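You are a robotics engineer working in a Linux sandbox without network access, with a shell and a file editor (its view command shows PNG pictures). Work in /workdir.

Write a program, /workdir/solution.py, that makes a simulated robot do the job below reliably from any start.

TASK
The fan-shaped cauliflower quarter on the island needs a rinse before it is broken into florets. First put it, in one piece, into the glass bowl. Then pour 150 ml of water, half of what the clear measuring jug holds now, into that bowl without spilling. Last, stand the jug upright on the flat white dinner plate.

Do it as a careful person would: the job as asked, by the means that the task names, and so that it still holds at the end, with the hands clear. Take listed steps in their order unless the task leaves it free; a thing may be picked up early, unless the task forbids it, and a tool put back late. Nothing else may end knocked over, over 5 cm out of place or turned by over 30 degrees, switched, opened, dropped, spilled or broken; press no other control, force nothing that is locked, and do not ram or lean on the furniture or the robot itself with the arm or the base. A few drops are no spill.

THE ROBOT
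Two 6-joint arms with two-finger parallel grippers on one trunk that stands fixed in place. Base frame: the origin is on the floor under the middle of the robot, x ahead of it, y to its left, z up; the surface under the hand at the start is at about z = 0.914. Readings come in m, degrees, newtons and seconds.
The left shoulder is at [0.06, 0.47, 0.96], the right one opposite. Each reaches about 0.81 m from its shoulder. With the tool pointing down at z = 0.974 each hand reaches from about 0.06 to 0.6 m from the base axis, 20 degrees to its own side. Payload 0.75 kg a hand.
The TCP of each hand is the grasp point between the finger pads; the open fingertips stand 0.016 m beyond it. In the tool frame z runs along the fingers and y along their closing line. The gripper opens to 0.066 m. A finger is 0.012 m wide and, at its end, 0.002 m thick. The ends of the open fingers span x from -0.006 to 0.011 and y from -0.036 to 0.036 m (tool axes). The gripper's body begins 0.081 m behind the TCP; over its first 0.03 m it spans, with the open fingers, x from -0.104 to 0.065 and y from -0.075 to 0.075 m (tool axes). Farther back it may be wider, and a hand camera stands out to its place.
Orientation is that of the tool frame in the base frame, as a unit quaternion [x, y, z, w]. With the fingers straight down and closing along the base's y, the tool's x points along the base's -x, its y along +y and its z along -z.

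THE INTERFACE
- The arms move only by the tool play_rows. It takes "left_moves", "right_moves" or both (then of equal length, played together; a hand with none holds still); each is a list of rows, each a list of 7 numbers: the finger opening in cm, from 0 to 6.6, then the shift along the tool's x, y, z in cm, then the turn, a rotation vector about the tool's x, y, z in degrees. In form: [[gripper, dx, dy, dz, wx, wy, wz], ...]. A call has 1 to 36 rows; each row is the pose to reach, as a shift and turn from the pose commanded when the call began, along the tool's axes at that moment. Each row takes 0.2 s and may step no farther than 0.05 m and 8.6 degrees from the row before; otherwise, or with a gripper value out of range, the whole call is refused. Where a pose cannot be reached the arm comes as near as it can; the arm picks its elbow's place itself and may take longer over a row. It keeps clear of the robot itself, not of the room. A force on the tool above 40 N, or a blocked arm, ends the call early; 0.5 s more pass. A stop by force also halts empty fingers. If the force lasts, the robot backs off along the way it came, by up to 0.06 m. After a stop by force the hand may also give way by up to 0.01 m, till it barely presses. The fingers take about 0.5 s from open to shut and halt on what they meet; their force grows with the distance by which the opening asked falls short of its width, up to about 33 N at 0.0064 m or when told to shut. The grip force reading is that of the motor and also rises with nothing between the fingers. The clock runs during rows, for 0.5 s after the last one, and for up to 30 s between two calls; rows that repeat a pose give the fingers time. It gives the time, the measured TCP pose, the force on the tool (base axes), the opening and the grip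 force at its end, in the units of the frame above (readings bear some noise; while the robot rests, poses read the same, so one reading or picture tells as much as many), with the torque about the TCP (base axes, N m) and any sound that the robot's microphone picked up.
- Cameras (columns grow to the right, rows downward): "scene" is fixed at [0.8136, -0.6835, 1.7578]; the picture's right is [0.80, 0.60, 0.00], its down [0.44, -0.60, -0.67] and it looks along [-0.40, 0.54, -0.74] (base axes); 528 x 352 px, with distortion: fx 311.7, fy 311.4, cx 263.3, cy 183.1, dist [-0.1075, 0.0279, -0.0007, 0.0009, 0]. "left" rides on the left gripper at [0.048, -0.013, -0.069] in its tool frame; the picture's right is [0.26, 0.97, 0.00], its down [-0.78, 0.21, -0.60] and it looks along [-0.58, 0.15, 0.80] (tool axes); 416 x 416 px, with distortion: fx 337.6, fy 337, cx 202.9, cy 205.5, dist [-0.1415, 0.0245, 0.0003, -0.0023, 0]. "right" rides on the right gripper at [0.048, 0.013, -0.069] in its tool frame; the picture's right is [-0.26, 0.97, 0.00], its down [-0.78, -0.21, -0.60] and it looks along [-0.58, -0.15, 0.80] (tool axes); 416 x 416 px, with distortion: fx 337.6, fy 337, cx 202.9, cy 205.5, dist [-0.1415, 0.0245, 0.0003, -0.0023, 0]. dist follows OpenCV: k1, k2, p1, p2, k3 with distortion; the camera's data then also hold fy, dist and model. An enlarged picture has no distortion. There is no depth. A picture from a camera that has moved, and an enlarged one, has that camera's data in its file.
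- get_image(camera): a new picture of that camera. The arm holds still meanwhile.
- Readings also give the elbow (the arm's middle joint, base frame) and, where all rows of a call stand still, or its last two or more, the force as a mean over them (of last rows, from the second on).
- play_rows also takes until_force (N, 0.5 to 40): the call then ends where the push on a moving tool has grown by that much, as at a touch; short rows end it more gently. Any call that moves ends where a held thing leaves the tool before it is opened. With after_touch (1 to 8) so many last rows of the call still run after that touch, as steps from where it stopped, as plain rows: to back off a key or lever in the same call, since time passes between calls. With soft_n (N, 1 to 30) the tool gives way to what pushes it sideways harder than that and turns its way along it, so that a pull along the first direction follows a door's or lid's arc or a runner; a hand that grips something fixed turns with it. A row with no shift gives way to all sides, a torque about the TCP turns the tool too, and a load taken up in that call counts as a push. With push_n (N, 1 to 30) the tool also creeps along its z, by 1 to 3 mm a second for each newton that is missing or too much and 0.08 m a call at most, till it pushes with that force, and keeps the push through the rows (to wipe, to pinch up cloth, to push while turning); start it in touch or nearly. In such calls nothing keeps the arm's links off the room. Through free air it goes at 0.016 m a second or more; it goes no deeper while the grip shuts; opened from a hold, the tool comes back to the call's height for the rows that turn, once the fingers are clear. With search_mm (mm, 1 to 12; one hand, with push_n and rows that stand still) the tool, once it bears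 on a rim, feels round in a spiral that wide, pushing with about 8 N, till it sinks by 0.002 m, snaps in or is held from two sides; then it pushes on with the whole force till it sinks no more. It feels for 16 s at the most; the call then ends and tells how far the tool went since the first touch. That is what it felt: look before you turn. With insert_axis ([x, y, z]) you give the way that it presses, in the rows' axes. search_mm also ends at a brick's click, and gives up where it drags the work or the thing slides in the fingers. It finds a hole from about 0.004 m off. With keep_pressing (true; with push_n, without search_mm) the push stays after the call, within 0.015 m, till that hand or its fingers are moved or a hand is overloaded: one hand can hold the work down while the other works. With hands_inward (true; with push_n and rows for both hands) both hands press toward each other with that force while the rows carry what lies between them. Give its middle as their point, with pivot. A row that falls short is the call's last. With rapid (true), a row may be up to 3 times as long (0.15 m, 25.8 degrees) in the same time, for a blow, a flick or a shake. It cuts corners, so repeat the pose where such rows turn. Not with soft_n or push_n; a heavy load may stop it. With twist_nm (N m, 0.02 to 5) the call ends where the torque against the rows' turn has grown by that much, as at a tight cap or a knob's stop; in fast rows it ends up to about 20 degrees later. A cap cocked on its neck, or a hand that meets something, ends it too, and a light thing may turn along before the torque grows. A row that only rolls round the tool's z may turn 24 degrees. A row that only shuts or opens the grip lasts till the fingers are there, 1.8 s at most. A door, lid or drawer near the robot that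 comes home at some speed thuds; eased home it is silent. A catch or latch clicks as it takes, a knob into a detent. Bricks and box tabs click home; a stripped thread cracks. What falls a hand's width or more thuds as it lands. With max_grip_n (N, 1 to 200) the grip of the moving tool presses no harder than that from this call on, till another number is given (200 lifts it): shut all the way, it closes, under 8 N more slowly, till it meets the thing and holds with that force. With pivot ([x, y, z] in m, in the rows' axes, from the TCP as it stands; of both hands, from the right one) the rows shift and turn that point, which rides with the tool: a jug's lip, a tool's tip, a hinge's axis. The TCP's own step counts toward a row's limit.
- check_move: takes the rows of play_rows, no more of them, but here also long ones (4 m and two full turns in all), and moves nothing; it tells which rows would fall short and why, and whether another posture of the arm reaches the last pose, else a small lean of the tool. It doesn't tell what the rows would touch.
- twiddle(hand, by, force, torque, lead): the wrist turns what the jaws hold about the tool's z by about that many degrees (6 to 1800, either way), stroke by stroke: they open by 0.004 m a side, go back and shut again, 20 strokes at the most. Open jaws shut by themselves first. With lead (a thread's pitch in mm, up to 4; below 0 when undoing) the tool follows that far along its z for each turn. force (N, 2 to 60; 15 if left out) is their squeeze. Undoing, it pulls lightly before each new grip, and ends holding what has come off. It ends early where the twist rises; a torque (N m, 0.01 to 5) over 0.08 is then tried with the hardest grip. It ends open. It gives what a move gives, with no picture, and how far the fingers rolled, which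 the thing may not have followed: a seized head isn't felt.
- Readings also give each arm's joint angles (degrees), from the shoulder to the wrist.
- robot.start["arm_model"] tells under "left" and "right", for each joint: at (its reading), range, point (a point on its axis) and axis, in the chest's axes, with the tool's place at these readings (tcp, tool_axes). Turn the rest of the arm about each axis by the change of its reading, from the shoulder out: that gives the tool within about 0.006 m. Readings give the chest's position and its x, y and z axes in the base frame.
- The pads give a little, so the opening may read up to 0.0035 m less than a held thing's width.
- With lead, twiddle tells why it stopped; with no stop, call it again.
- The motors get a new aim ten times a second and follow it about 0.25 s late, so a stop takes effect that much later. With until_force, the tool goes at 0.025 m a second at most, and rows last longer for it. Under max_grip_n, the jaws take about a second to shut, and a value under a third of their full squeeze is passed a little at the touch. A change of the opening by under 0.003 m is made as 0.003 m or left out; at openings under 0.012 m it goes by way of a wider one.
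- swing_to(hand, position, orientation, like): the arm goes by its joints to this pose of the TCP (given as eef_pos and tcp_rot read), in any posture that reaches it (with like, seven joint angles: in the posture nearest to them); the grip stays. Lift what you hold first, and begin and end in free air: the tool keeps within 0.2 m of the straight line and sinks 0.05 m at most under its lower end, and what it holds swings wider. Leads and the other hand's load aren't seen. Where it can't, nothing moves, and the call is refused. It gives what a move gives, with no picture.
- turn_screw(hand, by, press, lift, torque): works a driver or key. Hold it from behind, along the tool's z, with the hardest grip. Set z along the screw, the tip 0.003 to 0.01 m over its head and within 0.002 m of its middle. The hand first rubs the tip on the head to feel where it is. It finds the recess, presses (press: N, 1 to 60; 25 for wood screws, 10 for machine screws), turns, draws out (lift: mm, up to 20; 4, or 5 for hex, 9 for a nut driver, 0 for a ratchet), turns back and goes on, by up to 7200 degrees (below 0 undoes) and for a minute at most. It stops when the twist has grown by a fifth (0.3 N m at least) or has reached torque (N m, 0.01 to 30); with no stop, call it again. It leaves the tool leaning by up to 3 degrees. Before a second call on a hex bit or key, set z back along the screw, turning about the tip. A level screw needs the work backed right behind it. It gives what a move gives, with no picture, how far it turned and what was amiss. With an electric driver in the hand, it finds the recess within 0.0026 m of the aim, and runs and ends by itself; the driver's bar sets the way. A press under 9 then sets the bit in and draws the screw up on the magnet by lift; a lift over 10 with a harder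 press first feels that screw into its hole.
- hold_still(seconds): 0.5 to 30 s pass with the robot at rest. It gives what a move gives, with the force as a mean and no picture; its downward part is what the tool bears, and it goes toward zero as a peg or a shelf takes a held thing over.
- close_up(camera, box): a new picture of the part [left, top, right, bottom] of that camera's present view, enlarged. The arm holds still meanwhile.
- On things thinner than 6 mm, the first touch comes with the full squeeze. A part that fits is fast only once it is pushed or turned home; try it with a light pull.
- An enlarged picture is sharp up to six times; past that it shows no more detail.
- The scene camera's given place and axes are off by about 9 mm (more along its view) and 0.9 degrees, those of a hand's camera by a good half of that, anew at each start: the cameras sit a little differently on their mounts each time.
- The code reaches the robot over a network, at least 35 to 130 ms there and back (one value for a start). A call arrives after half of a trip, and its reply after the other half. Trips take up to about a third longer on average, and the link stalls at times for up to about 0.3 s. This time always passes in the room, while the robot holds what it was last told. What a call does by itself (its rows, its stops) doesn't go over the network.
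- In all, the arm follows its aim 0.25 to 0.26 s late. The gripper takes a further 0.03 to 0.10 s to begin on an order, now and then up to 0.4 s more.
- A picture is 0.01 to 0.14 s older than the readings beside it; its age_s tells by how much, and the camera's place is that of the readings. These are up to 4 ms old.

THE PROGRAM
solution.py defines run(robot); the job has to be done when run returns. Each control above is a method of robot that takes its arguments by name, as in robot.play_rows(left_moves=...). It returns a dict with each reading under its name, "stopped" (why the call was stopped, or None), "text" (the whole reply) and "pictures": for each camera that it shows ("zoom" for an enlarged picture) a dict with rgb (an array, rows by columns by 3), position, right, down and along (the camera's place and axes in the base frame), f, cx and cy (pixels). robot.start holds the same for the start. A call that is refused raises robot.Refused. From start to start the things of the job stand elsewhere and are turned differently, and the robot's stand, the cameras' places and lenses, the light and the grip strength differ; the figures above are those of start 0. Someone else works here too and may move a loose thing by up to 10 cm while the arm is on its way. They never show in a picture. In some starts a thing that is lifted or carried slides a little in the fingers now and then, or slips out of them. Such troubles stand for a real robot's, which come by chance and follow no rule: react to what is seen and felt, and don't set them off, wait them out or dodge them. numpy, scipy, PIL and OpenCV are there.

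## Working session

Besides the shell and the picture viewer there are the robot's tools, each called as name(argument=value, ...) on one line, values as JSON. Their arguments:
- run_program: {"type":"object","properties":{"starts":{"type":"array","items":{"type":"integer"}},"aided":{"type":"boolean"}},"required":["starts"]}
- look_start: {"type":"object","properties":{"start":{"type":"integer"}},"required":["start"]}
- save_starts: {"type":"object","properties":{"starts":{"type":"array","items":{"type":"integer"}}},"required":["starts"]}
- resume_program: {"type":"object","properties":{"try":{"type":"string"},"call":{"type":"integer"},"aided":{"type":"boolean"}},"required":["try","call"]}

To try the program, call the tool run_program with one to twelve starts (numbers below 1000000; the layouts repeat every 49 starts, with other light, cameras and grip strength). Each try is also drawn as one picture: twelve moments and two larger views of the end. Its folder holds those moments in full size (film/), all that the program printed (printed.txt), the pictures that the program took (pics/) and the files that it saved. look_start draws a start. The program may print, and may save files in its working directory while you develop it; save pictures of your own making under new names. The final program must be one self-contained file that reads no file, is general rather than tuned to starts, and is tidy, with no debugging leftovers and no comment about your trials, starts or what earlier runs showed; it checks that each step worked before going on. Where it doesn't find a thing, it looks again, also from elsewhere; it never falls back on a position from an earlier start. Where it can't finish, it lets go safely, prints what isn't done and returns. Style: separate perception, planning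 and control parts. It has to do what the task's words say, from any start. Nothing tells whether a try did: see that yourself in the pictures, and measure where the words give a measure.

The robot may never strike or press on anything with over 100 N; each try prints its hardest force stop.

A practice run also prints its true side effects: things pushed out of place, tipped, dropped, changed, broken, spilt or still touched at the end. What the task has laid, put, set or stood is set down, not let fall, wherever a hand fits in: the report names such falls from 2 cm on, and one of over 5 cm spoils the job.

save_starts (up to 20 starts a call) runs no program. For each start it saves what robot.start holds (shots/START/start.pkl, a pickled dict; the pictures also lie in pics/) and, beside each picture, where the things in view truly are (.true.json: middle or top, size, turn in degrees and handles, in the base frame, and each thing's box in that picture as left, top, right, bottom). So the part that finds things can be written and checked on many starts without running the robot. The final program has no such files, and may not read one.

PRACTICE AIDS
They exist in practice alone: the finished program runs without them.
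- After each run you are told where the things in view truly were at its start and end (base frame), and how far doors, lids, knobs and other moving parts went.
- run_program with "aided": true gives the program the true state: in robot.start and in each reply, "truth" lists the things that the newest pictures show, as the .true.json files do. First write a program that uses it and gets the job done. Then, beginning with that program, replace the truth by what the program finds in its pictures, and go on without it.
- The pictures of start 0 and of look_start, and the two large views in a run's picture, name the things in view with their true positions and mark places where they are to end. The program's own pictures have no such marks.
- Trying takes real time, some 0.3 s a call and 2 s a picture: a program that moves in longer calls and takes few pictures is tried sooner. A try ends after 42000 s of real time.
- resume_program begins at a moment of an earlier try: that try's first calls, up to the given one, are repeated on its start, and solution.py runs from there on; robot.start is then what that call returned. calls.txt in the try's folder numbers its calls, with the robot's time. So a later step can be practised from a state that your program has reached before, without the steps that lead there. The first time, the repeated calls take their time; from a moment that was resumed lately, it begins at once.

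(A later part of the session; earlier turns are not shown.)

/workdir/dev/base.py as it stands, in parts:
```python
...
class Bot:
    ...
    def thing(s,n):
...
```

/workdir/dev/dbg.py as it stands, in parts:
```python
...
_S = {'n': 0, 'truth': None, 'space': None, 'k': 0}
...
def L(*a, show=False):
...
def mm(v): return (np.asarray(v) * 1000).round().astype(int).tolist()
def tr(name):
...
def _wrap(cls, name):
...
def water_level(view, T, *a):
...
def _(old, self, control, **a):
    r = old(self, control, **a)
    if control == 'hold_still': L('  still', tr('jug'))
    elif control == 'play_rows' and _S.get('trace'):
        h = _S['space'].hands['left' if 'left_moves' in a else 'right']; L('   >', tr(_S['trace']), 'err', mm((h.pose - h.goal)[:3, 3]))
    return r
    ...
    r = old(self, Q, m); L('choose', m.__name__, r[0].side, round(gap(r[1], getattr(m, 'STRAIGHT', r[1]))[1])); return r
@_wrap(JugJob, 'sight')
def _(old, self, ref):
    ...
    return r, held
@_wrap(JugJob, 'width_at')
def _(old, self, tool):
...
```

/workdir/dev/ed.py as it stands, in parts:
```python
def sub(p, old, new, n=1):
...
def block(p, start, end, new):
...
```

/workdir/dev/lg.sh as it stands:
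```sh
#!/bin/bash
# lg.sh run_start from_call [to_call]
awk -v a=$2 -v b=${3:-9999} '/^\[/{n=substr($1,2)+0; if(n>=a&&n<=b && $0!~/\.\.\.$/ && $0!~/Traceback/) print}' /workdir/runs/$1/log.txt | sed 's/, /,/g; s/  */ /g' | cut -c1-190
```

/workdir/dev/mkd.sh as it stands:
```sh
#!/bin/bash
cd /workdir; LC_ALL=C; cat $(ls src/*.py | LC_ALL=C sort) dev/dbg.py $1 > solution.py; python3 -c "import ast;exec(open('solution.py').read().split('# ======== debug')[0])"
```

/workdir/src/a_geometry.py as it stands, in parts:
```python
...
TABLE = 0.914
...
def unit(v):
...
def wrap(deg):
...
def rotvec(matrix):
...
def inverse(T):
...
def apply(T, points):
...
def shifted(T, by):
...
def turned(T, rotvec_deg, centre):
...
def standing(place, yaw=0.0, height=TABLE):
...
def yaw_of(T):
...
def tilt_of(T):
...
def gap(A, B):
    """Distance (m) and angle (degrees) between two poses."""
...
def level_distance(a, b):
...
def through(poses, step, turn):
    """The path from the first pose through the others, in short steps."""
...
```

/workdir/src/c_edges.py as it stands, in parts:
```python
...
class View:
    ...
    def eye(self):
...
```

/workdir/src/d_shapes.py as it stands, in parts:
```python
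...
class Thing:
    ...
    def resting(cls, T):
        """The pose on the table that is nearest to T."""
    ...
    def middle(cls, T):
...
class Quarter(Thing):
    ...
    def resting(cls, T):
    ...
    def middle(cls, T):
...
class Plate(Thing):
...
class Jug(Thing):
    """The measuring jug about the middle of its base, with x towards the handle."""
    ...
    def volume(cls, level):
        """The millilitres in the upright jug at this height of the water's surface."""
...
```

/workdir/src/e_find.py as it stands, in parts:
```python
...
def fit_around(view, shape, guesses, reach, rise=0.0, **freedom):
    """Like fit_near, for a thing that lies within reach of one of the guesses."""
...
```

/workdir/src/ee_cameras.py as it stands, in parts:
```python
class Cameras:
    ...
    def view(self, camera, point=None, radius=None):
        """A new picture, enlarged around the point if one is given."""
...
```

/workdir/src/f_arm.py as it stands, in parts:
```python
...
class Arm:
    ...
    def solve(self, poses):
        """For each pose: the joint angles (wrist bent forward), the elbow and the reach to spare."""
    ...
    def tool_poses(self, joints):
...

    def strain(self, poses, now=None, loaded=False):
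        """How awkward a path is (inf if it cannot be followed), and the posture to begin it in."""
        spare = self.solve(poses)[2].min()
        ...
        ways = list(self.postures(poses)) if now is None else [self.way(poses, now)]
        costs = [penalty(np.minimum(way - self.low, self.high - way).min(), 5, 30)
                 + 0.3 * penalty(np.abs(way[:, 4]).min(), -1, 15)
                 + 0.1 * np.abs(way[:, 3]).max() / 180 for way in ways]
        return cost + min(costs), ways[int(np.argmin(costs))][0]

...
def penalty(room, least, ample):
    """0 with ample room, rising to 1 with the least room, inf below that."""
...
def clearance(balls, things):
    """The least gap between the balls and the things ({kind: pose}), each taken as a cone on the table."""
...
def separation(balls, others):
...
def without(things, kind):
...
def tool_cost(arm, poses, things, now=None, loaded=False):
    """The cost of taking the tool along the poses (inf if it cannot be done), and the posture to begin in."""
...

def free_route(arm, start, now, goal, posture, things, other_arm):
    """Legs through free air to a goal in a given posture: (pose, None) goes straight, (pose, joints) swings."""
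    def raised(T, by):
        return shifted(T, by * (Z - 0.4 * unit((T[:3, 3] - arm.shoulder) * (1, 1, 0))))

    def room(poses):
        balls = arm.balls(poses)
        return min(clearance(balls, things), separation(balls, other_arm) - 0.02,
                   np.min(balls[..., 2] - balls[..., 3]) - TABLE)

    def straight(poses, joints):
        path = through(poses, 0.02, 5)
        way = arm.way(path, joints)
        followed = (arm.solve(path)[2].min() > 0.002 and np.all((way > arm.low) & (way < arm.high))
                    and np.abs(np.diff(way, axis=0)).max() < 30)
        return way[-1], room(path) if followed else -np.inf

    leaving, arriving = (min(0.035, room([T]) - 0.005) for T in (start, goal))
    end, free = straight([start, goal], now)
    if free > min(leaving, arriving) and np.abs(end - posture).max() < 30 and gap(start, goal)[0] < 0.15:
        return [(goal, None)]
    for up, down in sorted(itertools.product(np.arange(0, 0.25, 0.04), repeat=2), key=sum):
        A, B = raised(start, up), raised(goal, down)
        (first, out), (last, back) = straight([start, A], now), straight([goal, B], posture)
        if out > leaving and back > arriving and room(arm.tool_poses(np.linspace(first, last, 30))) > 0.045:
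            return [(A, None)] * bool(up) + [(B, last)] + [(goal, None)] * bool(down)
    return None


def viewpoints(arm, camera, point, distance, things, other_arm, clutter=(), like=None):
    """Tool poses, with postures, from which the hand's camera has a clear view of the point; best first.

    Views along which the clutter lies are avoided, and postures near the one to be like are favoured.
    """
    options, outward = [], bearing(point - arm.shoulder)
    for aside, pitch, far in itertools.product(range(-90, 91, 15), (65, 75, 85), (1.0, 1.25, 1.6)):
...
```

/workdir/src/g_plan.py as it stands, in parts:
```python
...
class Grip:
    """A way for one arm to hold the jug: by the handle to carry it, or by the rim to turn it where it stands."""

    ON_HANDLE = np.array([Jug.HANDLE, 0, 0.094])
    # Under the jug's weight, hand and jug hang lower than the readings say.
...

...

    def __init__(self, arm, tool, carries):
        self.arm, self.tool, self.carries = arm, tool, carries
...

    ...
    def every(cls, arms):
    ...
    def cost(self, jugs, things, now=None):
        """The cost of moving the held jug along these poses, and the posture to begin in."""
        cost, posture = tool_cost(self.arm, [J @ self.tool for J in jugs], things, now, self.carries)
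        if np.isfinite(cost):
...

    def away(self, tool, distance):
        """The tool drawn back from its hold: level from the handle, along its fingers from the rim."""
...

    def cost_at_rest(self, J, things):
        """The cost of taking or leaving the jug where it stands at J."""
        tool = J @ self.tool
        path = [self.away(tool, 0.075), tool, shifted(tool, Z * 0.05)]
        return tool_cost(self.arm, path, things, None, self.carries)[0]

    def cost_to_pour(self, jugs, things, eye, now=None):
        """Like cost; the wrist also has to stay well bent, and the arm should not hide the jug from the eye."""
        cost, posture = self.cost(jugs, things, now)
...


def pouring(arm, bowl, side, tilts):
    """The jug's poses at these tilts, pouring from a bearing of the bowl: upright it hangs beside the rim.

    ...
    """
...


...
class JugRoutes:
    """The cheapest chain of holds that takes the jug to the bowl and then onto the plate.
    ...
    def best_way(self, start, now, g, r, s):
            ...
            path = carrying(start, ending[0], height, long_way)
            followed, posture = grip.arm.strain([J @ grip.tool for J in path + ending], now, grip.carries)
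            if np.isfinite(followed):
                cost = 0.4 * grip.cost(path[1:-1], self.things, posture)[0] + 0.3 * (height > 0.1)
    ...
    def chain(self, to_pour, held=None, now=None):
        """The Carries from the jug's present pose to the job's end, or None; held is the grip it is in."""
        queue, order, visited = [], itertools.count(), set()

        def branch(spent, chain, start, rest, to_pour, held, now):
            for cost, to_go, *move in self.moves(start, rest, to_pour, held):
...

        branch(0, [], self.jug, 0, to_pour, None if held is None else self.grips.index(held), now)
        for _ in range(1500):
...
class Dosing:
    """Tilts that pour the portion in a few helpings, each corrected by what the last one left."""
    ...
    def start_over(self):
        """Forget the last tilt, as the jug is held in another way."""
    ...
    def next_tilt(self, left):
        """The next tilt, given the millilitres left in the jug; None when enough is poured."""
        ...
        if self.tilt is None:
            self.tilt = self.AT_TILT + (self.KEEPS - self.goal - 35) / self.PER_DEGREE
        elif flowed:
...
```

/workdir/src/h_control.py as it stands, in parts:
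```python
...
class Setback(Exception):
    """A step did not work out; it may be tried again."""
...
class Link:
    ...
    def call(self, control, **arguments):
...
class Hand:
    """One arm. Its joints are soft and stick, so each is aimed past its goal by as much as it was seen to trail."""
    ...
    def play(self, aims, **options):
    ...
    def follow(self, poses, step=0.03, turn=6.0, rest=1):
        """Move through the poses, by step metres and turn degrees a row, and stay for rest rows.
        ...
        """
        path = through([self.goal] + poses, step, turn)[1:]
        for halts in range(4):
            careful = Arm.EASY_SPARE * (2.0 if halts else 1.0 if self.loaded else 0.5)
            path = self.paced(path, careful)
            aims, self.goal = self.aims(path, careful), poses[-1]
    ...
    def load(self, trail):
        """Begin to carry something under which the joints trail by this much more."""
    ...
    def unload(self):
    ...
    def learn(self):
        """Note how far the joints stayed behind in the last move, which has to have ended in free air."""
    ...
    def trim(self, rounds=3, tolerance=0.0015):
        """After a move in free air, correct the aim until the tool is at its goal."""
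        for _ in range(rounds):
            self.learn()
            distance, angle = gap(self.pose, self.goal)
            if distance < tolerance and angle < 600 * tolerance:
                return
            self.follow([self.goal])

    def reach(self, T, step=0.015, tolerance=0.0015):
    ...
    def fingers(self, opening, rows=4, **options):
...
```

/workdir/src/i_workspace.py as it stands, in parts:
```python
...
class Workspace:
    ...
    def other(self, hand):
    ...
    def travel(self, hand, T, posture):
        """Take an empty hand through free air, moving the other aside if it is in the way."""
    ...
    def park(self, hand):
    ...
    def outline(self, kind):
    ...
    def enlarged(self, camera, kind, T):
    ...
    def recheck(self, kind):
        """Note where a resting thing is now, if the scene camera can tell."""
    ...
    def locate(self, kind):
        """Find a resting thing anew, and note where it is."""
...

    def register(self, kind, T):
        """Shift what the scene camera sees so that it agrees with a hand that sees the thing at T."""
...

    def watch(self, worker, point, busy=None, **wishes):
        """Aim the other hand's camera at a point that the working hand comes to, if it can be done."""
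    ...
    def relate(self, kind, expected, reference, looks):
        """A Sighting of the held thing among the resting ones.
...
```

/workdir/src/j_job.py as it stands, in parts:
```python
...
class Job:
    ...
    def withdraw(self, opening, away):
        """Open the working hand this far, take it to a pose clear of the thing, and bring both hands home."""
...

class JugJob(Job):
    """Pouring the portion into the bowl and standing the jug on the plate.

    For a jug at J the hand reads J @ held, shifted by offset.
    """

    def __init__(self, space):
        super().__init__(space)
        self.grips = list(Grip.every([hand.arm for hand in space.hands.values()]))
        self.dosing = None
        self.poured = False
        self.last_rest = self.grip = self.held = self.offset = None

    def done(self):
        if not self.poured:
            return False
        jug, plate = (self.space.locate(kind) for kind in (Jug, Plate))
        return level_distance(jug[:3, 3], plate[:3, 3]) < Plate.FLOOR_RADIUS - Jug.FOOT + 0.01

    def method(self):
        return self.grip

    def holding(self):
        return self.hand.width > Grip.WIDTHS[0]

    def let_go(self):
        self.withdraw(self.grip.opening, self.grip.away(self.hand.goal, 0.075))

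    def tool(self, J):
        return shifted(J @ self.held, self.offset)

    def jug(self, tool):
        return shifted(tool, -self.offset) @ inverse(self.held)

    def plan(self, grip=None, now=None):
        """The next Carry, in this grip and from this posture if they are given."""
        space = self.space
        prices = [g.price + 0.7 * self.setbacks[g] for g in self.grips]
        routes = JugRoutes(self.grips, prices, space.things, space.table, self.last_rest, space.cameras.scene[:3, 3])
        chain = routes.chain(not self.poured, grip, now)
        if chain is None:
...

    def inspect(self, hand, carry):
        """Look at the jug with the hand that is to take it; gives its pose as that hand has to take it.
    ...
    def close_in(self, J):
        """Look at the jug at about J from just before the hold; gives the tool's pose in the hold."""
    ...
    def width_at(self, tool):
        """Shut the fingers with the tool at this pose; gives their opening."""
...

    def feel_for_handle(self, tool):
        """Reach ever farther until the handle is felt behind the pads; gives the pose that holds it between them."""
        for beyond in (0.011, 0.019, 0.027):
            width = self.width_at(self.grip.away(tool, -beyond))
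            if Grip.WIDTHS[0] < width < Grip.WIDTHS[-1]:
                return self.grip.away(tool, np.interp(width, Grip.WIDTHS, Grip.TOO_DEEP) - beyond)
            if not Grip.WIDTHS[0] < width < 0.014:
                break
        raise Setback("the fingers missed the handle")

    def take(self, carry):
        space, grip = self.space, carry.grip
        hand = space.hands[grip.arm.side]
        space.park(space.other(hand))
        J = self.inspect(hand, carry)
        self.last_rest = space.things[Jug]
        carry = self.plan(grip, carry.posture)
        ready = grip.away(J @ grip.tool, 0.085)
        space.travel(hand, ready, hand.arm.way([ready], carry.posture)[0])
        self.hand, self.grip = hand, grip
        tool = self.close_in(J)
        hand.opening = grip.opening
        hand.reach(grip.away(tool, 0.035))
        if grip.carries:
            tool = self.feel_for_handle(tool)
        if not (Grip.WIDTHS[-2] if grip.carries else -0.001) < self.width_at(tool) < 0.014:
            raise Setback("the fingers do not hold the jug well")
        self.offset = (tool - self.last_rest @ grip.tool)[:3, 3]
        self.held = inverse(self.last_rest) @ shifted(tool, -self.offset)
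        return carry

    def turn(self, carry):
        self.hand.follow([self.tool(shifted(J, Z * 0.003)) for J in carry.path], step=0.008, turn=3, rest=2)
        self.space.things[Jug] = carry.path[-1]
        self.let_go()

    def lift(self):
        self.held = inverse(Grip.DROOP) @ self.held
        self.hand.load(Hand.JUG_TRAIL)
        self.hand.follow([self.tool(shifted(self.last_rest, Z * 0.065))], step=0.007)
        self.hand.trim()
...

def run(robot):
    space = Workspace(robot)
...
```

```bash
cd /workdir && cat > /tmp/e.py <<'EOF'
exec(open('dev/ed.py').read())
# ---- arm: loaded paths keep the wrist bent; more ways to leave a place
block('f_arm.py','        costs = [penalty(np.minimum(way - self.low','        return cost + min(costs)','''        costs = [penalty(self.play(way), 5, 30) + 0.3 * penalty(np.abs(way[:, 4]).min(), 5 if loaded else -1, 15)
                 + 0.1 * np.abs(way[:, 3]).max() / 180 for way in ways]
''')
sub('f_arm.py','''    def strain(self''','''    def play(self, way):
        """The degrees by which the joints stay clear of their stops."""
        return np.minimum(way - self.low, self.high - way).min()

    def strain(self''')
block('f_arm.py','def free_route(','def viewpoints(','''def free_route(arm, start, now, goal, posture, things, other_arm):
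    """Legs through free air to a goal in a given posture: (pose, None) goes straight, (pose, joints) swings."""
    def room(poses):
        balls = arm.balls(poses)
        return min(clearance(balls, things), separation(balls, other_arm) - 0.02,
                   np.min(balls[..., 2] - balls[..., 3]) - TABLE)

    def straight(A, B, joints):
        """The joints at the end of a straight move; None if it is blocked or comes nearer to things than its ends."""
        path = through([A, B], 0.02, 5)
        way, spare = arm.way(path, joints), arm.solve(path)[2]
        followed = (spare.min() > min(0.002, spare[0] - 0.001) and arm.play(way) > min(0, arm.play(way[0]) - 1)
                    and np.abs(np.diff(way, axis=0)).max() < 30)
        return way[-1] if followed and room(path) > min(0.035, room([A]) - 0.005, room([B]) - 0.005) else None

    def exits(T, joints):
        """Short moves from a pose, upwards and towards the shoulder: (length, pose, joints)."""
        inwards = unit((arm.shoulder - T[:3, 3]) * (1, 1, 0))
        for length, way in itertools.product(np.arange(0.04, 0.25, 0.04), (Z + 0.4 * inwards, 0.5 * Z + inwards)):
            U = shifted(T, length * way)
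            if (end := straight(T, U, joints)) is not None:
                yield length, U, end
        yield 0.0, T, joints

    end = straight(start, goal, now) if gap(start, goal)[0] < 0.15 else None
    if end is not None and np.abs(end - posture).max() < 30:
        return [(goal, None)]
    pairs = sorted(itertools.product(exits(start, now), exits(goal, posture)), key=lambda p: p[0][0] + p[1][0])
    for margin, ((up, A, first), (down, B, last)) in itertools.product((0.045, 0.025), pairs):
        if room(arm.tool_poses(np.linspace(first, last, 30))) > margin:
            return [(A, None)] * bool(up) + [(B, last)] + [(goal, None)] * bool(down)
    return None


''')
# ---- grips
block('g_plan.py','    ON_HANDLE = np.array','    def __init__(self, arm, tool, carries)','''    ON_HANDLE = np.array([Jug.HANDLE, 0, 0.1])
    PITCH, DEPTH, SPLAY = 30, -0.004, 6
    # Under the jug's weight, hand and jug hang lower than the readings say.
    DROOP = shifted(turned(np.eye(4), -5 * Y, ON_HANDLE), -0.002 * Z)
    # The handle is felt for this far below the hold, where its bend is out of the way.
    FEELING_DROP = 0.028

''')
sub('g_plan.py',"things, now, self.carries)","things, now, True)")
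block('g_plan.py','    def cost_at_rest','    def cost_to_pour','''    def cost_at_rest(self, J, things):
        """The cost of taking or leaving the jug where it stands at J."""
        tool = J @ self.tool
        low = shifted(tool, -Z * self.FEELING_DROP * self.carries)
        path = [self.away(tool, 0.075), self.away(low, 0.035), low, tool, shifted(tool, Z * 0.05 * self.carries)]
        return tool_cost(self.arm, path, things, None, True)[0]

''')
sub('g_plan.py',"now, grip.carries)\n            if np.isfinite(followed)","now, True)\n            if np.isfinite(followed)")
sub('g_plan.py','def pouring(','''class Feeling:
    """How much deeper than was seen the handle lies, from how far the fingers shut on it at several depths."""

    # Behind their pads the fingers are hollow: their opening, by how far they reach beyond the best hold.
    BEYOND = (-0.024, -0.016, -0.01, 0.008, 0.012, 0.016)
    WIDTHS = (0.0, 0.0083, 0.0097, 0.0097, 0.0088, 0.0066)
    DEPTHS = np.arange(-0.03, 0.03, 0.001)

    def __init__(self):
        self.misfit = (self.DEPTHS / 0.008) ** 2

    def note(self, depth, width):
        self.misfit += np.minimum(((np.interp(depth - self.DEPTHS, self.BEYOND, self.WIDTHS) - width) / 0.0006) ** 2, 25)

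    def estimate(self):
        """The depth and its doubt."""
        weights = np.exp(-self.misfit / 2)
        depth = np.average(self.DEPTHS, weights=weights)
        return depth, np.sqrt(np.average((self.DEPTHS - depth) ** 2, weights=weights))

    def most_telling(self):
        return self.estimate()[0] + 0.013


def pouring(''')
sub('g_plan.py','self.goal - 35)','self.goal - 55)')
# ---- hand
sub('h_control.py','''        path = through([self.goal] + poses, step, turn)[1:]
''','''        path = through([self.goal] + poses, step, turn)[1:]
        if self.loaded and self.arm.play(self.arm.way([self.pose] + path, self.joints)[1:]) < 0:
            raise Setback(f"the {self.side} wrist cannot turn that far")
''')
sub('h_control.py','''        for _ in range(rounds):
            self.learn()
            distance, angle = gap(self.pose, self.goal)
''','''        for _ in range(rounds):
            distance, angle = gap(self.pose, self.goal)
            if distance > 0.05 or angle > 12:
                raise Setback(f"the {self.side} hand did not get to its goal")
            self.learn()
''')
# ---- workspace
block('i_workspace.py','    def register(','    def watch(','''    def shift(self, by):
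        """Move all that is known, and what the scene camera will see, so that it agrees with a hand's readings."""
        self.cameras.scene_shift += by
        self.things = {kind: shifted(T, by) for kind, T in self.things.items()}
        self.table = np.float32(self.table + by[:2])

    def register(self, kind, T):
        """Note that a hand sees the thing at T, and make the scene camera agree."""
        known = self.things[kind]
        score, seen = fit_around(self.enlarged("scene", kind, known), self.outline(kind), [known], 0.02)
        if score > self.ENOUGH + 0.1 and level_distance(T[:3, 3], seen[:3, 3]) < 0.06:
            self.shift((T - seen)[:3, 3] * (1, 1, 0))
        self.things[kind] = kind.resting(T)

''')
# ---- job
block('j_job.py','class JugJob(Job):','    def inspect(','''class JugJob(Job):
    """Pouring the portion into the bowl and standing the jug on the plate.

    For a held jug at J the hand reads J @ held.
    """

    def __init__(self, space):
        super().__init__(space)
        self.grips = list(Grip.every([hand.arm for hand in space.hands.values()]))
        self.dosing = None
        self.poured = False
        self.last_rest = self.grip = self.held = None

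    def done(self):
        if not self.poured:
            return False
        jug, plate = (self.space.locate(kind) for kind in (Jug, Plate))
        return level_distance(jug[:3, 3], plate[:3, 3]) < Plate.FLOOR_RADIUS - Jug.FOOT + 0.01

    def method(self):
        return self.grip

    def holding(self):
        return self.hand.width > 0.003

    def let_go(self):
        self.withdraw(self.grip.opening, self.grip.away(self.hand.goal, 0.075))

    def tools(self, jugs):
        return [J @ self.held for J in jugs]

    def shift(self, by):
        self.space.shift(by * (1, 1, 0))
        self.last_rest = shifted(self.last_rest, by * (1, 1, 0))

    def plan(self, grip=None, now=None, tool=None):
        """The next Carry; if given, in this grip, from this posture and with the tool lying so on the jug."""
        space = self.space
        grips = [Grip(g.arm, tool, g.carries) if g is grip and tool is not None else g for g in self.grips]
        prices = [g.price + 0.7 * self.setbacks[g] for g in self.grips]
        routes = JugRoutes(grips, prices, space.things, space.table, self.last_rest, space.cameras.scene[:3, 3])
        chain = routes.chain(not self.poured, grip and self.grips.index(grip), now)
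        if chain is None:
            raise Setback("no way was found to move the jug")
        return chain[0]

    def plan_onward(self):
        self.space.things[Jug] = self.hand.goal @ inverse(self.held)
        return self.plan(self.grip, self.hand.joints, self.held)

    def step(self):
        space = self.space
        for kind in (Bowl, Plate, Jug):
            self.last_rest = space.locate(kind)
        self.take(self.plan())
        if not self.grip.carries:
            return self.turn(self.plan_onward())
        self.lift()
        for _ in range(3):
            space.recheck(Plate if self.poured else Bowl)
            carry = self.plan_onward()
            if carry.side is None:
                self.carry(carry.path[1:-1])
                return self.set_down(carry.path[-1])
            self.carry(carry.path[1:])
            self.pour(carry.side)
        raise Setback("the arm cannot tilt the jug over the bowl")

''')
block('j_job.py','    def feel_for_handle(','def run(robot)','''    def feel_for_handle(self, tool):
        """Feel where the handle leaves the fingers' pads; gives the pose that holds it in their middle."""
        hand, grip, feeling = self.hand, self.grip, Feeling()
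        low = shifted(tool, -Z * Grip.FEELING_DROP)
        hand.reach(grip.away(low, 0.035))
        for _ in range(4):
            probe = feeling.most_telling()
            width = self.width_at(grip.away(low, -probe))
            if not 0.003 < width < 0.014:
                raise Setback("the fingers missed the handle")
            feeling.note(probe, width)
            depth, doubt = feeling.estimate()
            if doubt < 0.003:
                break
        hand.fingers(grip.opening, 3)
        hand.follow([grip.away(low, -depth)], step=0.008, rest=0)
        return grip.away(tool, -depth)

    def take(self, carry):
        space, grip = self.space, carry.grip
        hand = space.hands[grip.arm.side]
        space.park(space.other(hand))
        J = self.inspect(hand, carry)
        self.last_rest = space.things[Jug]
        ready = grip.away(J @ grip.tool, 0.085)
        space.travel(hand, ready, hand.arm.way([ready], self.plan(grip, carry.posture).posture)[0])
        self.hand, self.grip = hand, grip
        tool = self.close_in(J)
        hand.opening = grip.opening
        if grip.carries:
            tool = self.feel_for_handle(tool)
        else:
            hand.reach(grip.away(tool, 0.035))
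        if not (0.0085 if grip.carries else 0.002) < self.width_at(tool) < 0.015:
            raise Setback("the fingers do not hold the jug well")
        self.shift((tool - self.last_rest @ grip.tool)[:3, 3])
        self.held = inverse(self.last_rest) @ tool

    def turn(self, carry):
        self.hand.follow(self.tools(shifted(J, Z * 0.003) for J in carry.path), step=0.008, turn=3, rest=2)
        self.space.things[Jug] = carry.path[-1]
        self.let_go()

    def lift(self):
        self.held = inverse(Grip.DROOP) @ self.held
        self.hand.load(Hand.JUG_TRAIL)
        self.hand.follow(self.tools([shifted(self.last_rest, Z * 0.065)]), step=0.007)
        self.hand.trim()

    def carry(self, path):
        self.hand.follow(self.tools(path[:1]), step=0.012, rest=0)
        self.hand.follow(self.tools(path), step=0.014, turn=4, rest=2)
        self.hand.trim()

    def look(self, reference):
        """A Sighting of the held jug beside the reference thing."""
        if not self.holding():
            raise Setback("the jug slipped out")
        return self.space.relate(Jug, self.hand.pose @ inverse(self.held), reference, ("scene", 0, 1))

    def adjust(self, seen, point, sag_limit):
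        """Make the readings agree with where this point of the jug is seen, and with its sag if that is beyond the limit.

        The jug's size in the picture and the arm's readings both tell its height, about equally well.
        """
        tool, hold = self.hand.pose, self.held[:3, 3]
        ray = Jug.middle(seen.pose) - seen.view.eye
        J = shifted(seen.pose, 0.6 * ray * (tool[2, 3] - apply(seen.pose, hold)[2]) / ray[2])
        sag = rotvec(self.held @ inverse(tool) @ J)[1]
        if abs(sag) > sag_limit:
            self.held = shifted(turned(self.held, -sag * Y, hold), Z * (tool[2, 3] - apply(J, hold)[2]))
        self.shift(apply(tool @ inverse(self.held), point) - apply(J, point))
        return abs(sag) > sag_limit

    def measure(self):
        """The millilitres in the held jug, and its Sighting, from two looks that agree."""
        space, levels = self.space, []
        for _ in range(5):
            space.link.call("hold_still", seconds=1)
            seen = self.look(Bowl)
            score, level = water_level(seen.view, seen.pose, 0.009, space.level + (0.005 if self.dosing else 0.015))
            if score > space.SURE:
                levels.append(level)
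                if len(levels) > 1 and abs(levels[-1] - levels[-2]) < 0.001:
                    space.level = np.mean(levels[-2:])
                    return Jug.volume(space.level), seen
        raise Setback("the water's level is not to be seen")

    def pour(self, side):
        """Pour in helpings until the portion is out, or until the jug has to be brought to another side."""
        for helping in range(9):
            left, seen = self.measure()
            self.dosing = self.dosing or Dosing(left)
            if self.adjust(seen, Jug.LIP, 8.0 if helping else 0.0):
                self.dosing.start_over()
            tilt = self.dosing.next_tilt(left)
            self.poured = tilt is None
            side = None if self.poured else self.best_side(side, tilt)
            if side is None:
                return self.space.park(self.space.other(self.hand))
            self.tilt(side, tilt)
        raise Setback("the water does not come out")

    def best_side(self, side, tilt):
        """The side, near the given one, from which the jug as it is held pours most easily; None if it does not."""
        space, grip = self.space, Grip(self.grip.arm, self.held, True)
        here, things = self.hand.goal @ inverse(self.held), without(space.things, Jug)

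        def cost(other):
            jugs = pouring(grip.arm, things[Bowl], other, np.linspace(0, tilt + 2, 13))
            way_there = grip.cost(through([here, jugs[0]], 0.01, 3), things, self.hand.joints)[0]
            tilting = grip.cost_to_pour(jugs, things, space.cameras.scene[:3, 3], self.hand.joints)
            return 0.06 * abs(other - side) + 0.1 * way_there + tilting

        best = min(side + np.arange(-15, 16, 5), key=cost)
        return best if np.isfinite(cost(best)) else None

    def tilt(self, side, tilt):
        """Tilt the jug over the bowl, let it run out and right it again."""
        space, hand = self.space, self.hand

        def tools(angles):
            return self.tools(pouring(hand.arm, space.things[Bowl], side, angles))

        hand.follow(tools([0]), step=0.01, turn=3, rest=0)
        upright = len(hand.track)
        hand.follow(tools(np.arange(3, 49, 3)))
        hand.trim()
        if gap(hand.pose, hand.goal)[0] > 0.015:
            raise Setback("the jug does not come over the bowl")
        hand.follow(tools(np.linspace(48, tilt, 20)), rest=4)
        space.link.call("hold_still", seconds=4)
        hand.follow(tools([*np.arange(tilt, 0, -3), 0]), rest=4)
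        del hand.track[upright:]
        hand.trim(1)

    def set_down(self, J):
        space, hand = self.space, self.hand
        hand.reach(shifted(J, Z * 0.05) @ self.held, 0.008)
        if J[2, 3] > TABLE + Plate.FLOOR / 2:
            space.things[Jug] = J
            self.adjust(self.look(Plate), np.zeros(3), 0.0)
            J = standing(space.things[Plate][:3, 3], yaw_of(J), J[2, 3])
            hand.reach(shifted(J, Z * 0.05) @ self.held, 0.008)
        hand.follow(self.tools([J]), step=0.005, rest=0)
        hand.unload()
        hand.follow(self.tools([shifted(J, -Z * 0.004) @ Grip.DROOP]), step=0.004, turn=1, rest=3)
        space.things[Jug] = Jug.resting(J)
        self.let_go()


''')
sub('g_plan.py','''held is the grip it is in."""''','''held is the index of its grip."""''')
sub('g_plan.py',"None if held is None else self.grips.index(held), now)","held, now)")
# ---- debug hooks
block('/workdir/dev/dbg.py',"@_wrap(JugJob, 'sight')","@_wrap(JugJob, 'width_at')",'''@_wrap(JugJob, 'adjust')
def _(old, self, seen, point, limit):
    sp = self.space; exp = self.hand.pose @ inverse(self.held); s0 = sp.cameras.scene_shift.copy(); r = old(self, seen, point, limit); J = self.hand.pose @ inverse(self.held); ref = Bowl if np.any(point) else Plate
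    e = ''
    if _S['truth']:
        t, b = tr('jug'), tr('bowl' if ref is Bowl else 'plate')
        e = f"err {mm(apply(J, (.012, 0, .072)) - sp.things[ref][:3, 3] * (1, 1, 0) - t[0] + np.multiply(b[0], (1, 1, 0)))} z seen/fk {mm([apply(T, (.012, 0, .072))[2] - t[0][2] for T in (seen.pose, exp)])} yaw {wrap(yaw_of(seen.pose) - t[1]):.0f} tilt {tilt_of(seen.pose):.1f}/{t[2]}"
    L('  REL', seen.view.tag, f"{seen.score:.2f} {e} chg {rotvec(inverse(exp) @ seen.pose).round(1).tolist()} shift {mm(sp.cameras.scene_shift - s0)[:2]} w {self.hand.width}")
    return r
@_wrap(Feeling, 'note')
def _(old, self, d, w):
    old(self, d, w); L('  feel', mm(d), w, mm(self.estimate()))
''')
sub('/workdir/dev/dbg.py',"if control == 'hold_still': L","if control == 'hold_still' and a['seconds'] > 3: L")
EOF
python3 /tmp/e.py && python3 dev/t_routes.py 0
```

```text
0 5.1 rrim-58 rrim-148 lP-135(94) l-178(105) r180(225) 1s | 1 5.7 lrim141 r-150(88) lP-150(146) l-150(146) r-165(117) 1s | 2 6.7 rrim-39 r-135(95) r180(145) lP-135(141) l180(141) r180(231) 1s | 3 4.0 rrim-154 lP-150(76) l-150(123) r165(219) 1s | 4 3.5 rP-45(65) r-45(111) 1s | 5 5.1 r-118(106) rrim-178 lP-150(112) l180(151) r165(253) 1s | 6 3.5 r180(120) lP-135(114) l-150(127) r180(126) 1s | 7 3.8 rrim-157 lP-150(95) l-150(123) r165(219) 1s | 8 5.6 rrim128 r180(107) lP-135(98) l-165(119) r180(123) 1s | 9 4.4 r-150(139) lP-135(88) l-150(88) r180(159) 1s | 10 7.3 rrim-39 r-120(72) lP-135(56) l180(139) r180(133) 1s | 11 4.7 r180(113) lP-150(91) l180(91) r150(255) 1s | 12 6.3 rrim-50 r-120(138) r-150(137) lP-150(123) l-150(123) r165(219) 1s | 13 3.7 r-150(171) lP-135(120) l-135(114) r-165(110) 1s | 14 9.5 rrim-147 lP-135(45) l-165(97) r180(121) 1s | 15 3.5 r180(99) lP-135(145) l180(169) r180(162) 1s | 16 6.9 rrim-52 r-120(157) r-150(124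) lP-150(120) l-150(120) r180(192) 1s | 17 5.2 lrim-83 lrim-128 lP-120(111) l-173(127) r-165(125) 1s | 18 5.6 r-135(101) r-175(82) lP-135(117) l-165(145) r180(110) 1s | 19 5.0 rrim119 r180(119) lP-135(123) l-165(127) r180(117) 1s | 20 4.2 rrim159 rP165^(52) r165(145) 1s | 21 5.3 r-120(78) lP-135(57) l180(149) r180(169) 1s | 22 2.6 lP-135(119) l180(169) r180(162) 1s | 23 6.1 rP-60(41) r-60(134) 1s | 24 3.0 lP-120(78) l180(80) r180(129) 1s | 25 3.9 lP75^(79) l90^(79) rrim135 r150(109) 1s | 26 4.6 rrim165 lP-150(134) l-150(137) r180(216) 1s | 27 5.0 rrim120 r180(97) lP-135(89) l180(106) r180(158) 1s | 28 4.7 r-165(206) lP-150(73) l-165(73) r165(206) 1s | 29 3.9 r-150(143) lP-150(123) l-150(123) r165(219) 1s | 30 2.7 lP-120(111) l180(111) r180(127) 1s | 31 5.7 rrim-53 rrim-143 lP-135(82) l180(127) r180(249) 1s | 32 8.1 lrim-41 r-101(109) lrim-131 lP-135(85) l-176(154) r180(144) 1s | 33 4.4 lrim-109 lP-135(75) l180(219) r180(147) 1s | 34 7.6 lrim-49 r-120(89) lP-135(62) l-135(109) r-165(112) 1s | 35 4.7 r-135(143) r-150(146) lP-135(113) l-150(113) r165(187) 1s | 36 3.6 lrim-136 lP-135(144) l-136(144) r180(110) 1s | 37 3.5 r180(126) lP-135(98) l-165(119) r180(123) 1s | 38 5.2 lrim-48 lrim-123 lP-120(109) l-168(111) r-165(114) 1s | 39 4.0 rrim-135 lP-135(101) l180(177) r180(210) 1s | 40 3.6 r180(265) lP-150(129) l180(157) r165(248) 1s | 41 15.5 rrim135 r-165(77) lP-135(98) l-165(119) r180(111) 1s | 42 4.9 rrim101 r180(103) lP-135(134) l-165(169) r180(115) 1s | 43 4.9 r-165(64) lP-135(92) l-165(92) r-165(144) 1s | 44 2.7 lP-135(115) l-135(118) r180(108) 1s | 45 5.9 rrim-26 r-120(75) lP-135(62) l180(158) r180(168) 1s | 46 4.6 lrim-135 lP-135(93) l180(137) r180(178) 1s | 47 3.4 lP-135(74) l-168(102) r180(108) 1s | 48 6.6 lrim-42 r-135(94) r180(110) lP-135(112) l180(140) r180(171)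 1s | 
```

```bash
cd /workdir; dev/mkd.sh
```

```text
(no output)
```

run_program(starts=[0,24,47,14], aided=true)

```text
start 0: the program ran to its end; ended at 467 s after 281 calls; force stops 0; side effects: none; picture: runs/033_start0/film.png
truly, at the start (base frame, m): cored cauliflower quarter middle [0.556, 0.331, 0.976], turned -90.0 degrees; glass bowl middle [0.486, 0.135, 0.961], turned -9.0 degrees; measuring jug middle [0.386, -0.06, 0.986], turned 2.0 degrees; dinner plate middle [0.429, -0.378, 0.926], turned 178.0 degrees; cauliflower floret middle [0.53, 0.381, 0.968], turned -90.0 degrees; cauliflower floret middle [0.515, 0.356, 0.947], turned -90.0 degrees; cauliflower floret middle [0.519, 0.316, 0.943], turned -90.0 degrees; cauliflower floret middle [0.537, 0.297, 0.954], turned -90.0 degrees; cauliflower floret middle [0.575, 0.329, 0.942], turned -90.0 degrees; cauliflower floret middle [0.585, 0.313, 0.968], turned -90.0 degrees
truly, at the end (base frame, m): glass bowl middle [0.486, 0.135, 0.961], turned -9.0 degrees; measuring jug middle [0.417, -0.381, 0.993], turned 177.0 degrees; dinner plate middle [0.429, -0.378, 0.926], turned 178.0 degrees; cauliflower floret middle [0.468, 0.164, 1.012], turned -90.0 degrees; cauliflower floret middle [0.446, 0.155, 0.986], turned -90.0 degrees
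[167] left 310 goal 160 next 64.3
[182] left 253 goal 160 next 68.7
[199] left 181 goal 160 next 70.1
[213] left 165 goal 160 next None

start 24: the program ran to its end; ended at 556 s after 254 calls; force stops 0; side effects: none; picture: runs/033_start24/film.png
truly, at the start (base frame, m): cored cauliflower quarter middle [0.606, 0.431, 0.976], turned -90.0 degrees; glass bowl middle [0.645, 0.253, 0.961], turned -178.0 degrees; measuring jug middle [0.54, 0.022, 0.986], turned -151.0 degrees; dinner plate middle [0.51, -0.22, 0.926], turned -90.0 degrees
truly, at the end (base frame, m): cored cauliflower quarter middle [0.669, 0.251, 0.974], turned -52.0 degrees; glass bowl middle [0.645, 0.253, 0.961], turned -177.0 degrees; measuring jug middle [0.501, -0.225, 0.993], turned -168.0 degrees; dinner plate middle [0.51, -0.22, 0.926], turned -90.0 degrees
[119] left 297 goal 147 next 65.2
[141] left 255 goal 147 next 70.0
[164] left 173 goal 147 next 71.8
[191] left 149 goal 147 next None

start 47: the program ran to its end; ended at 461 s after 260 calls; force stops 0; side effects: none; picture: runs/033_start47/film.png
truly, at the start (base frame, m): cored cauliflower quarter middle [0.656, 0.381, 0.976], turned -90.0 degrees; glass bowl middle [0.609, 0.215, 0.961], turned -90.0 degrees; measuring jug middle [0.49, -0.017, 0.986], turned 162.0 degrees; dinner plate middle [0.52, -0.312, 0.926], turned -92.0 degrees; cauliflower floret middle [0.63, 0.431, 0.968], turned -90.0 degrees; cauliflower floret middle [0.615, 0.406, 0.947], turned -90.0 degrees; cauliflower floret middle [0.619, 0.366, 0.943], turned -90.0 degrees; cauliflower floret middle [0.637, 0.347, 0.954], turned -90.0 degrees; cauliflower floret middle [0.66, 0.416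, 0.947], turned -90.0 degrees; cauliflower floret middle [0.675, 0.379, 0.942], turned -90.0 degrees; cauliflower floret middle [0.685, 0.363, 0.968], turned -90.0 degrees
truly, at the end (base frame, m): glass bowl middle [0.609, 0.215, 0.961], turned -90.0 degrees; measuring jug middle [0.506, -0.308, 0.993], turned 173.0 degrees; dinner plate middle [0.52, -0.312, 0.926], turned -92.0 degrees; cauliflower floret middle [0.58, 0.234, 1.012], turned -63.0 degrees; cauliflower floret middle [0.564, 0.216, 0.986], turned -63.0 degrees
[130] left 300 goal 150 next 65.0
[145] left 297 goal 150 next 68.0
[162] left 243 goal 150 next 72.3
[180] left 167 goal 150 next 73.5
[197] left 142 goal 150 next None

start 14: the program ran to its end; ended at 242 s after 196 calls; force stops 0; side effects: none; picture: runs/033_start14/film.png
truly, at the start (base frame, m): cored cauliflower quarter middle [0.606, 0.331, 0.976], turned -90.0 degrees; glass bowl middle [0.652, 0.155, 0.961], turned 0.0 degrees; measuring jug middle [0.474, -0.071, 0.986], turned -87.0 degrees; dinner plate middle [0.51, -0.32, 0.926], turned -90.0 degrees; cauliflower floret middle [0.58, 0.381, 0.968], turned -90.0 degrees; cauliflower floret middle [0.565, 0.356, 0.947], turned -90.0 degrees; cauliflower floret middle [0.569, 0.316, 0.943], turned -90.0 degrees; cauliflower floret middle [0.587, 0.297, 0.954], turned -90.0 degrees; cauliflower floret middle [0.635, 0.313, 0.968], turned -90.0 degrees
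truly, at the end (base frame, m): cored cauliflower quarter middle [0.627, 0.278, 0.967], turned -98.0 degrees; glass bowl middle [0.652, 0.155, 0.961], turned 0.0 degrees; measuring jug middle [0.474, -0.071, 0.986], turned -87.0 degrees; dinner plate middle [0.51, -0.32, 0.926], turned -90.0 degrees; cauliflower floret middle [0.581, 0.308, 0.98], turned -98.0 degrees; cauliflower floret middle [0.604, 0.312, 1.007], turned -98.0 degrees; cauliflower floret middle [0.58, 0.285, 0.946], turned -98.0 degrees; cauliflower floret middle [0.625, 0.323, 0.974], turned -98.0 degrees; cauliflower floret middle [0.599, 0.269, 0.933], turned -98.0 degrees; cauliflower floret middle [0.65, 0.278, 0.94], turned -98.0 degrees
Setback: the quarter is not where it was.
Setback: the quarter is not where it was.
Setback: the quarter is not where it was.
Setback: the quarter is not where it was.
Setback: the quarter is not where it was.
Setback: the quarter is not where it was.
Setback: the quarter is not where it was.
Setback: the quarter is not where it was.
Setback: the quarter is not where it was.
Setback: the quarter is not where it was.
Not done: the quarter is not in the bowl, no water is poured and the jug is not on the plate.
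```

```bash
cd /workdir; dev/lg.sh 033_start14 10 75 | grep -v '   >' | grep -v 'Bowl\|Plate' | cut -c1-150; for s in 0 24 47; do dev/lg.sh 033_start$s 0 400 | grep 'REL\|feel\|still' | cut -c1-130; done
```

```text
[11] pale 0.42
[11] done ok t=0 False ([0.606,0.331,0.976],-90.0,0,0.959)
[12] fit 012s Quarter 0.55 [0.588,0.326,0.962] yaw 0 tilt 1.2 d [-1,1,10] [-0.1,-0.1,-0.1]
[12] choose Cradle left 0
[14] > ([0.606,0.331,0.976],-90.0,0,0.959) err [1,1,0]
[15] fit 015l Quarter 0.56 [0.589,0.339,0.95] yaw 0 tilt 4.8 d [1,12,-2] [5.8,-1.4,0.2]
[16] fit 016s Quarter 0.68 [0.597,0.322,0.951] yaw 0 tilt 1.6 d [8,-4,-1] [-0.3,0.3,0.2]
[17] > ([0.606,0.331,0.976],-90.0,0,0.959) err [-2,0,-3]
[18] fit 018l Quarter 0.65 [0.593,0.341,0.95] yaw -4 tilt 3.0 d [4,3,-1] [-1.7,1.4,-4.6]
[19] > ([0.606,0.331,0.976],-90.0,0,0.959) err [-1,-1,-4]
[20] > ([0.606,0.331,0.976],-90.0,0,0.959) err [1,0,1]
[21] > ([0.627,0.278,0.967],-98.0,53,0.92) err [-1,1,-2]
[22] > ([0.627,0.278,0.967],-98.0,53,0.92) err [-1,1,-2]
[23] > ([0.627,0.278,0.967],-98.0,53,0.92) err [1,1,-2]
[24] > ([0.627,0.278,0.967],-98.0,53,0.92) err [1,1,-2]
[25] > ([0.627,0.278,0.967],-98.0,53,0.92) err [1,1,-1]
[26] prop_up ok t=32 ([0.627,0.278,0.967],-98.0,53,0.92)
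[26] step ok t=32 ([0.627,0.278,0.967],-98.0,53,0.92)
[28] pale 0.42
[28] done ok t=32 False ([0.627,0.278,0.967],-98.0,53,0.92)
[29] fit 029s Quarter 0.65 [0.591,0.307,0.978] yaw 12 tilt 52.3 d [-12,4,17] [-3.8,-1.1,9.1]
[29] choose Pinch left 32
[32] fit 032l Quarter 0.48 [0.611,0.294,0.957] yaw 8 tilt 54.3 d [20,-13,-4] [2.7,-1.3,-4.2]
[33] fit 033s Quarter 0.62 [0.606,0.299,0.956] yaw 11 tilt 51.9 d [15,-7,-5] [-0.5,0.2,-0.1]
[35] fit 035l Quarter 0.44 [0.607,0.296,0.957] yaw 9 tilt 54.3 d [-4,2,1] [0.0,-0.1,0.8]
[37] fit 037l Quarter 0.30 [0.611,0.296,0.957] yaw 2 tilt 55.0 d [3,-1,0] [-0.5,4.0,-6.5]
[37] pinch SETBACK the quarter is not where it was
[37] move_into_bowl SETBACK the quarter is not where it was
[37] step SETBACK the quarter is not where it was
[43] recover ok t=53 True ([0.627,0.278,0.967],-98.0,53,0.92)
[45] pale 0.42
[45] done ok t=53 False ([0.627,0.278,0.967],-98.0,53,0.92)
[46] fit 046s Quarter 0.65 [0.595,0.302,0.98] yaw 12 tilt 52.3 d [-16,8,19] [-2.7,1.3,4.2]
[46] choose Pinch left 40
[49] fit 049l Quarter 0.39 [0.613,0.294,0.956] yaw 7 tilt 54.7 d [19,-8,-5] [2.9,-1.0,-4.9]
[50] fit 050s Quarter 0.60 [0.606,0.296,0.963] yaw 11 tilt 52.0 d [11,-6,2] [-0.3,0.0,-0.2]
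[52] fit 052l Quarter 0.35 [0.608,0.296,0.957] yaw 7 tilt 55.2 d [-5,1,1] [0.3,0.8,-0.6]
[54] fit 054l Quarter 0.28 [0.605,0.296,0.957] yaw 5 tilt 55.4 d [-3,0,-1] [-0.6,2.2,-1.3]
[54] pinch SETBACK the quarter is not where it was
[54] move_into_bowl SETBACK the quarter is not where it was
[54] step SETBACK the quarter is not where it was
[60] recover ok t=74 True ([0.627,0.278,0.967],-98.0,53,0.92)
[62] pale 0.42
[62] done ok t=74 False ([0.627,0.278,0.967],-98.0,53,0.92)
[63] fit 063s Quarter 0.64 [0.602,0.3,0.981] yaw 12 tilt 52.3 d [-12,6,20] [-2.9,0.9,4.9]
[63] choose Pinch left 40
[66] fit 066l Quarter 0.42 [0.613,0.295,0.956] yaw 7 tilt 54.5 d [12,-6,-5] [2.7,-0.9,-5.0]
[67] fit 067s Quarter 0.59 [0.61,0.296,0.968] yaw 11 tilt 52.1 d [8,-4,7] [-0.2,-0.1,-0.2]
[69] fit 069l Quarter 0.35 [0.608,0.297,0.959] yaw 9 tilt 54.3 d [-6,2,3] [-0.4,0.3,1.4]
[71] fit 071l Quarter 0.28 [0.604,0.296,0.957] yaw 5 tilt 55.3 d [-3,-1,-2] [0.0,3.0,-3.3]
[71] pinch SETBACK the quarter is not where it was
[71] move_into_bowl SETBACK the quarter is not where it was
[71] step SETBACK the quarter is not where it was
[139] feel 13 0.0062 [-8,4]
[143] feel 5 0.0086 [-6,2]
[167] REL 167s 0.67 err [-8,16,-9] z seen/fk [-6,-12] yaw -0 tilt 3.2/2 chg [2.9,0.5,-0.1] shift [12,-3] w 0.0097
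[172] still ([0.399,0.065,1.124],-144.0,63,1.012)
[182] REL 182s 0.67 err [-7,14,-10] z seen/fk [-7,-10] yaw -0 tilt 2.4/2 chg [2.7,0.6,0.4] shift [-1,0] w 0.0097
[189] still ([0.402,0.068,1.129],-143.0,67,1.019)
[199] REL 199s 0.66 err [-7,15,-10] z seen/fk [-8,-10] yaw -1 tilt 2.7/2 chg [2.5,0.7,0.0] shift [0,2] w 0.0094
[203] still ([0.404,0.071,1.135],-143.0,68,1.026)
[213] REL 213s 0.67 err [-6,13,-9] z seen/fk [-7,-9] yaw -2 tilt 2.3/2 chg [2.3,0.6,-0.7] shift [-1,1] w 0.0094
[249] feel 13 0.0062 [-8,4]
[254] feel 5 0.0086 [-6,2]
[271] REL 271s 0.70 err [0,2,-3] z seen/fk [-8,-3] yaw -0 tilt 2.4/2 chg [1.0,2.1,-2.4] shift [-4,12] w 0.0094
[95] feel 13 0.0062 [-8,4]
[99] feel 5 0.0085 [-6,2]
[119] REL 119s 0.71 err [-13,10,-4] z seen/fk [-6,1] yaw -2 tilt 3.7/4 chg [-2.3,-3.0,6.0] shift [19,-5] w 0.0103
[128] still ([0.58,0.157,1.126],-110.0,61,1.01)
[141] REL 141s 0.67 err [-13,7,-5] z seen/fk [-5,-5] yaw -2 tilt 1.9/2 chg [-1.6,1.6,5.1] shift [-2,2] w 0.0099
[150] still ([0.584,0.162,1.131],-110.0,66,1.018)
[164] REL 164s 0.68 err [-12,5,-6] z seen/fk [-6,-6] yaw 1 tilt 2.7/2 chg [-1.5,3.4,4.8] shift [-5,4] w 0.0097
[174] still ([0.58,0.167,1.132],-107.0,67,1.02)
[191] REL 191s 0.67 err [-18,10,-1] z seen/fk [-11,-1] yaw 4 tilt 2.7/3 chg [-2.2,1.5,11.0] shift [4,-4] w 0.0097
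[222] feel 13 0.0085 [3,4]
[225] feel 16 0.0076 [1,1]
[244] REL 244s 0.71 err [-5,1,-6] z seen/fk [-11,-4] yaw -0 tilt 0.7/1 chg [-1.0,0.2,-3.4] shift [-5,8] w 0.0097
[100] feel 13 0.0067 [-7,5]
[104] feel 6 0.0097 [-3,2]
[130] REL 130s 0.74 err [-1,3,-2] z seen/fk [-8,8] yaw -5 tilt 5.6/6 chg [-4.2,-4.2,2.3] shift [2,-9] w 0.011
[135] still ([0.521,0.129,1.123],-133.0,58,1.009)
[145] REL 145s 0.75 err [-4,1,3] z seen/fk [-14,3] yaw 0 tilt 7.6/7 chg [-6.9,3.2,7.6] shift [0,2] w 0.0103
[152] still ([0.52,0.132,1.129],-128.0,62,1.013)
[162] REL 162s 0.70 err [-6,2,2] z seen/fk [-17,2] yaw 2 tilt 8.1/8 chg [-6.8,4.0,9.0] shift [2,-1] w 0.0101
[169] still ([0.522,0.135,1.132],-125.0,66,1.017)
[180] REL 180s 0.68 err [-2,0,5] z seen/fk [-14,5] yaw 0 tilt 8.9/8 chg [-7.7,3.5,7.0] shift [-7,5] w 0.0097
[187] still ([0.519,0.138,1.139],-124.0,68,1.026)
[197] REL 197s 0.70 err [-4,0,4] z seen/fk [-17,4] yaw 3 tilt 8.5/8 chg [-7.6,4.0,8.7] shift [3,-1] w 0.0094
[229] feel 13 0.0067 [-7,5]
[233] feel 6 0.0097 [-3,2]
[249] REL 249s 0.69 err [-2,-4,-6] z seen/fk [-17,1] yaw -0 tilt 3.0/3 chg [3.2,0.5,-3.1] shift [-6,14] w 0.0097
```

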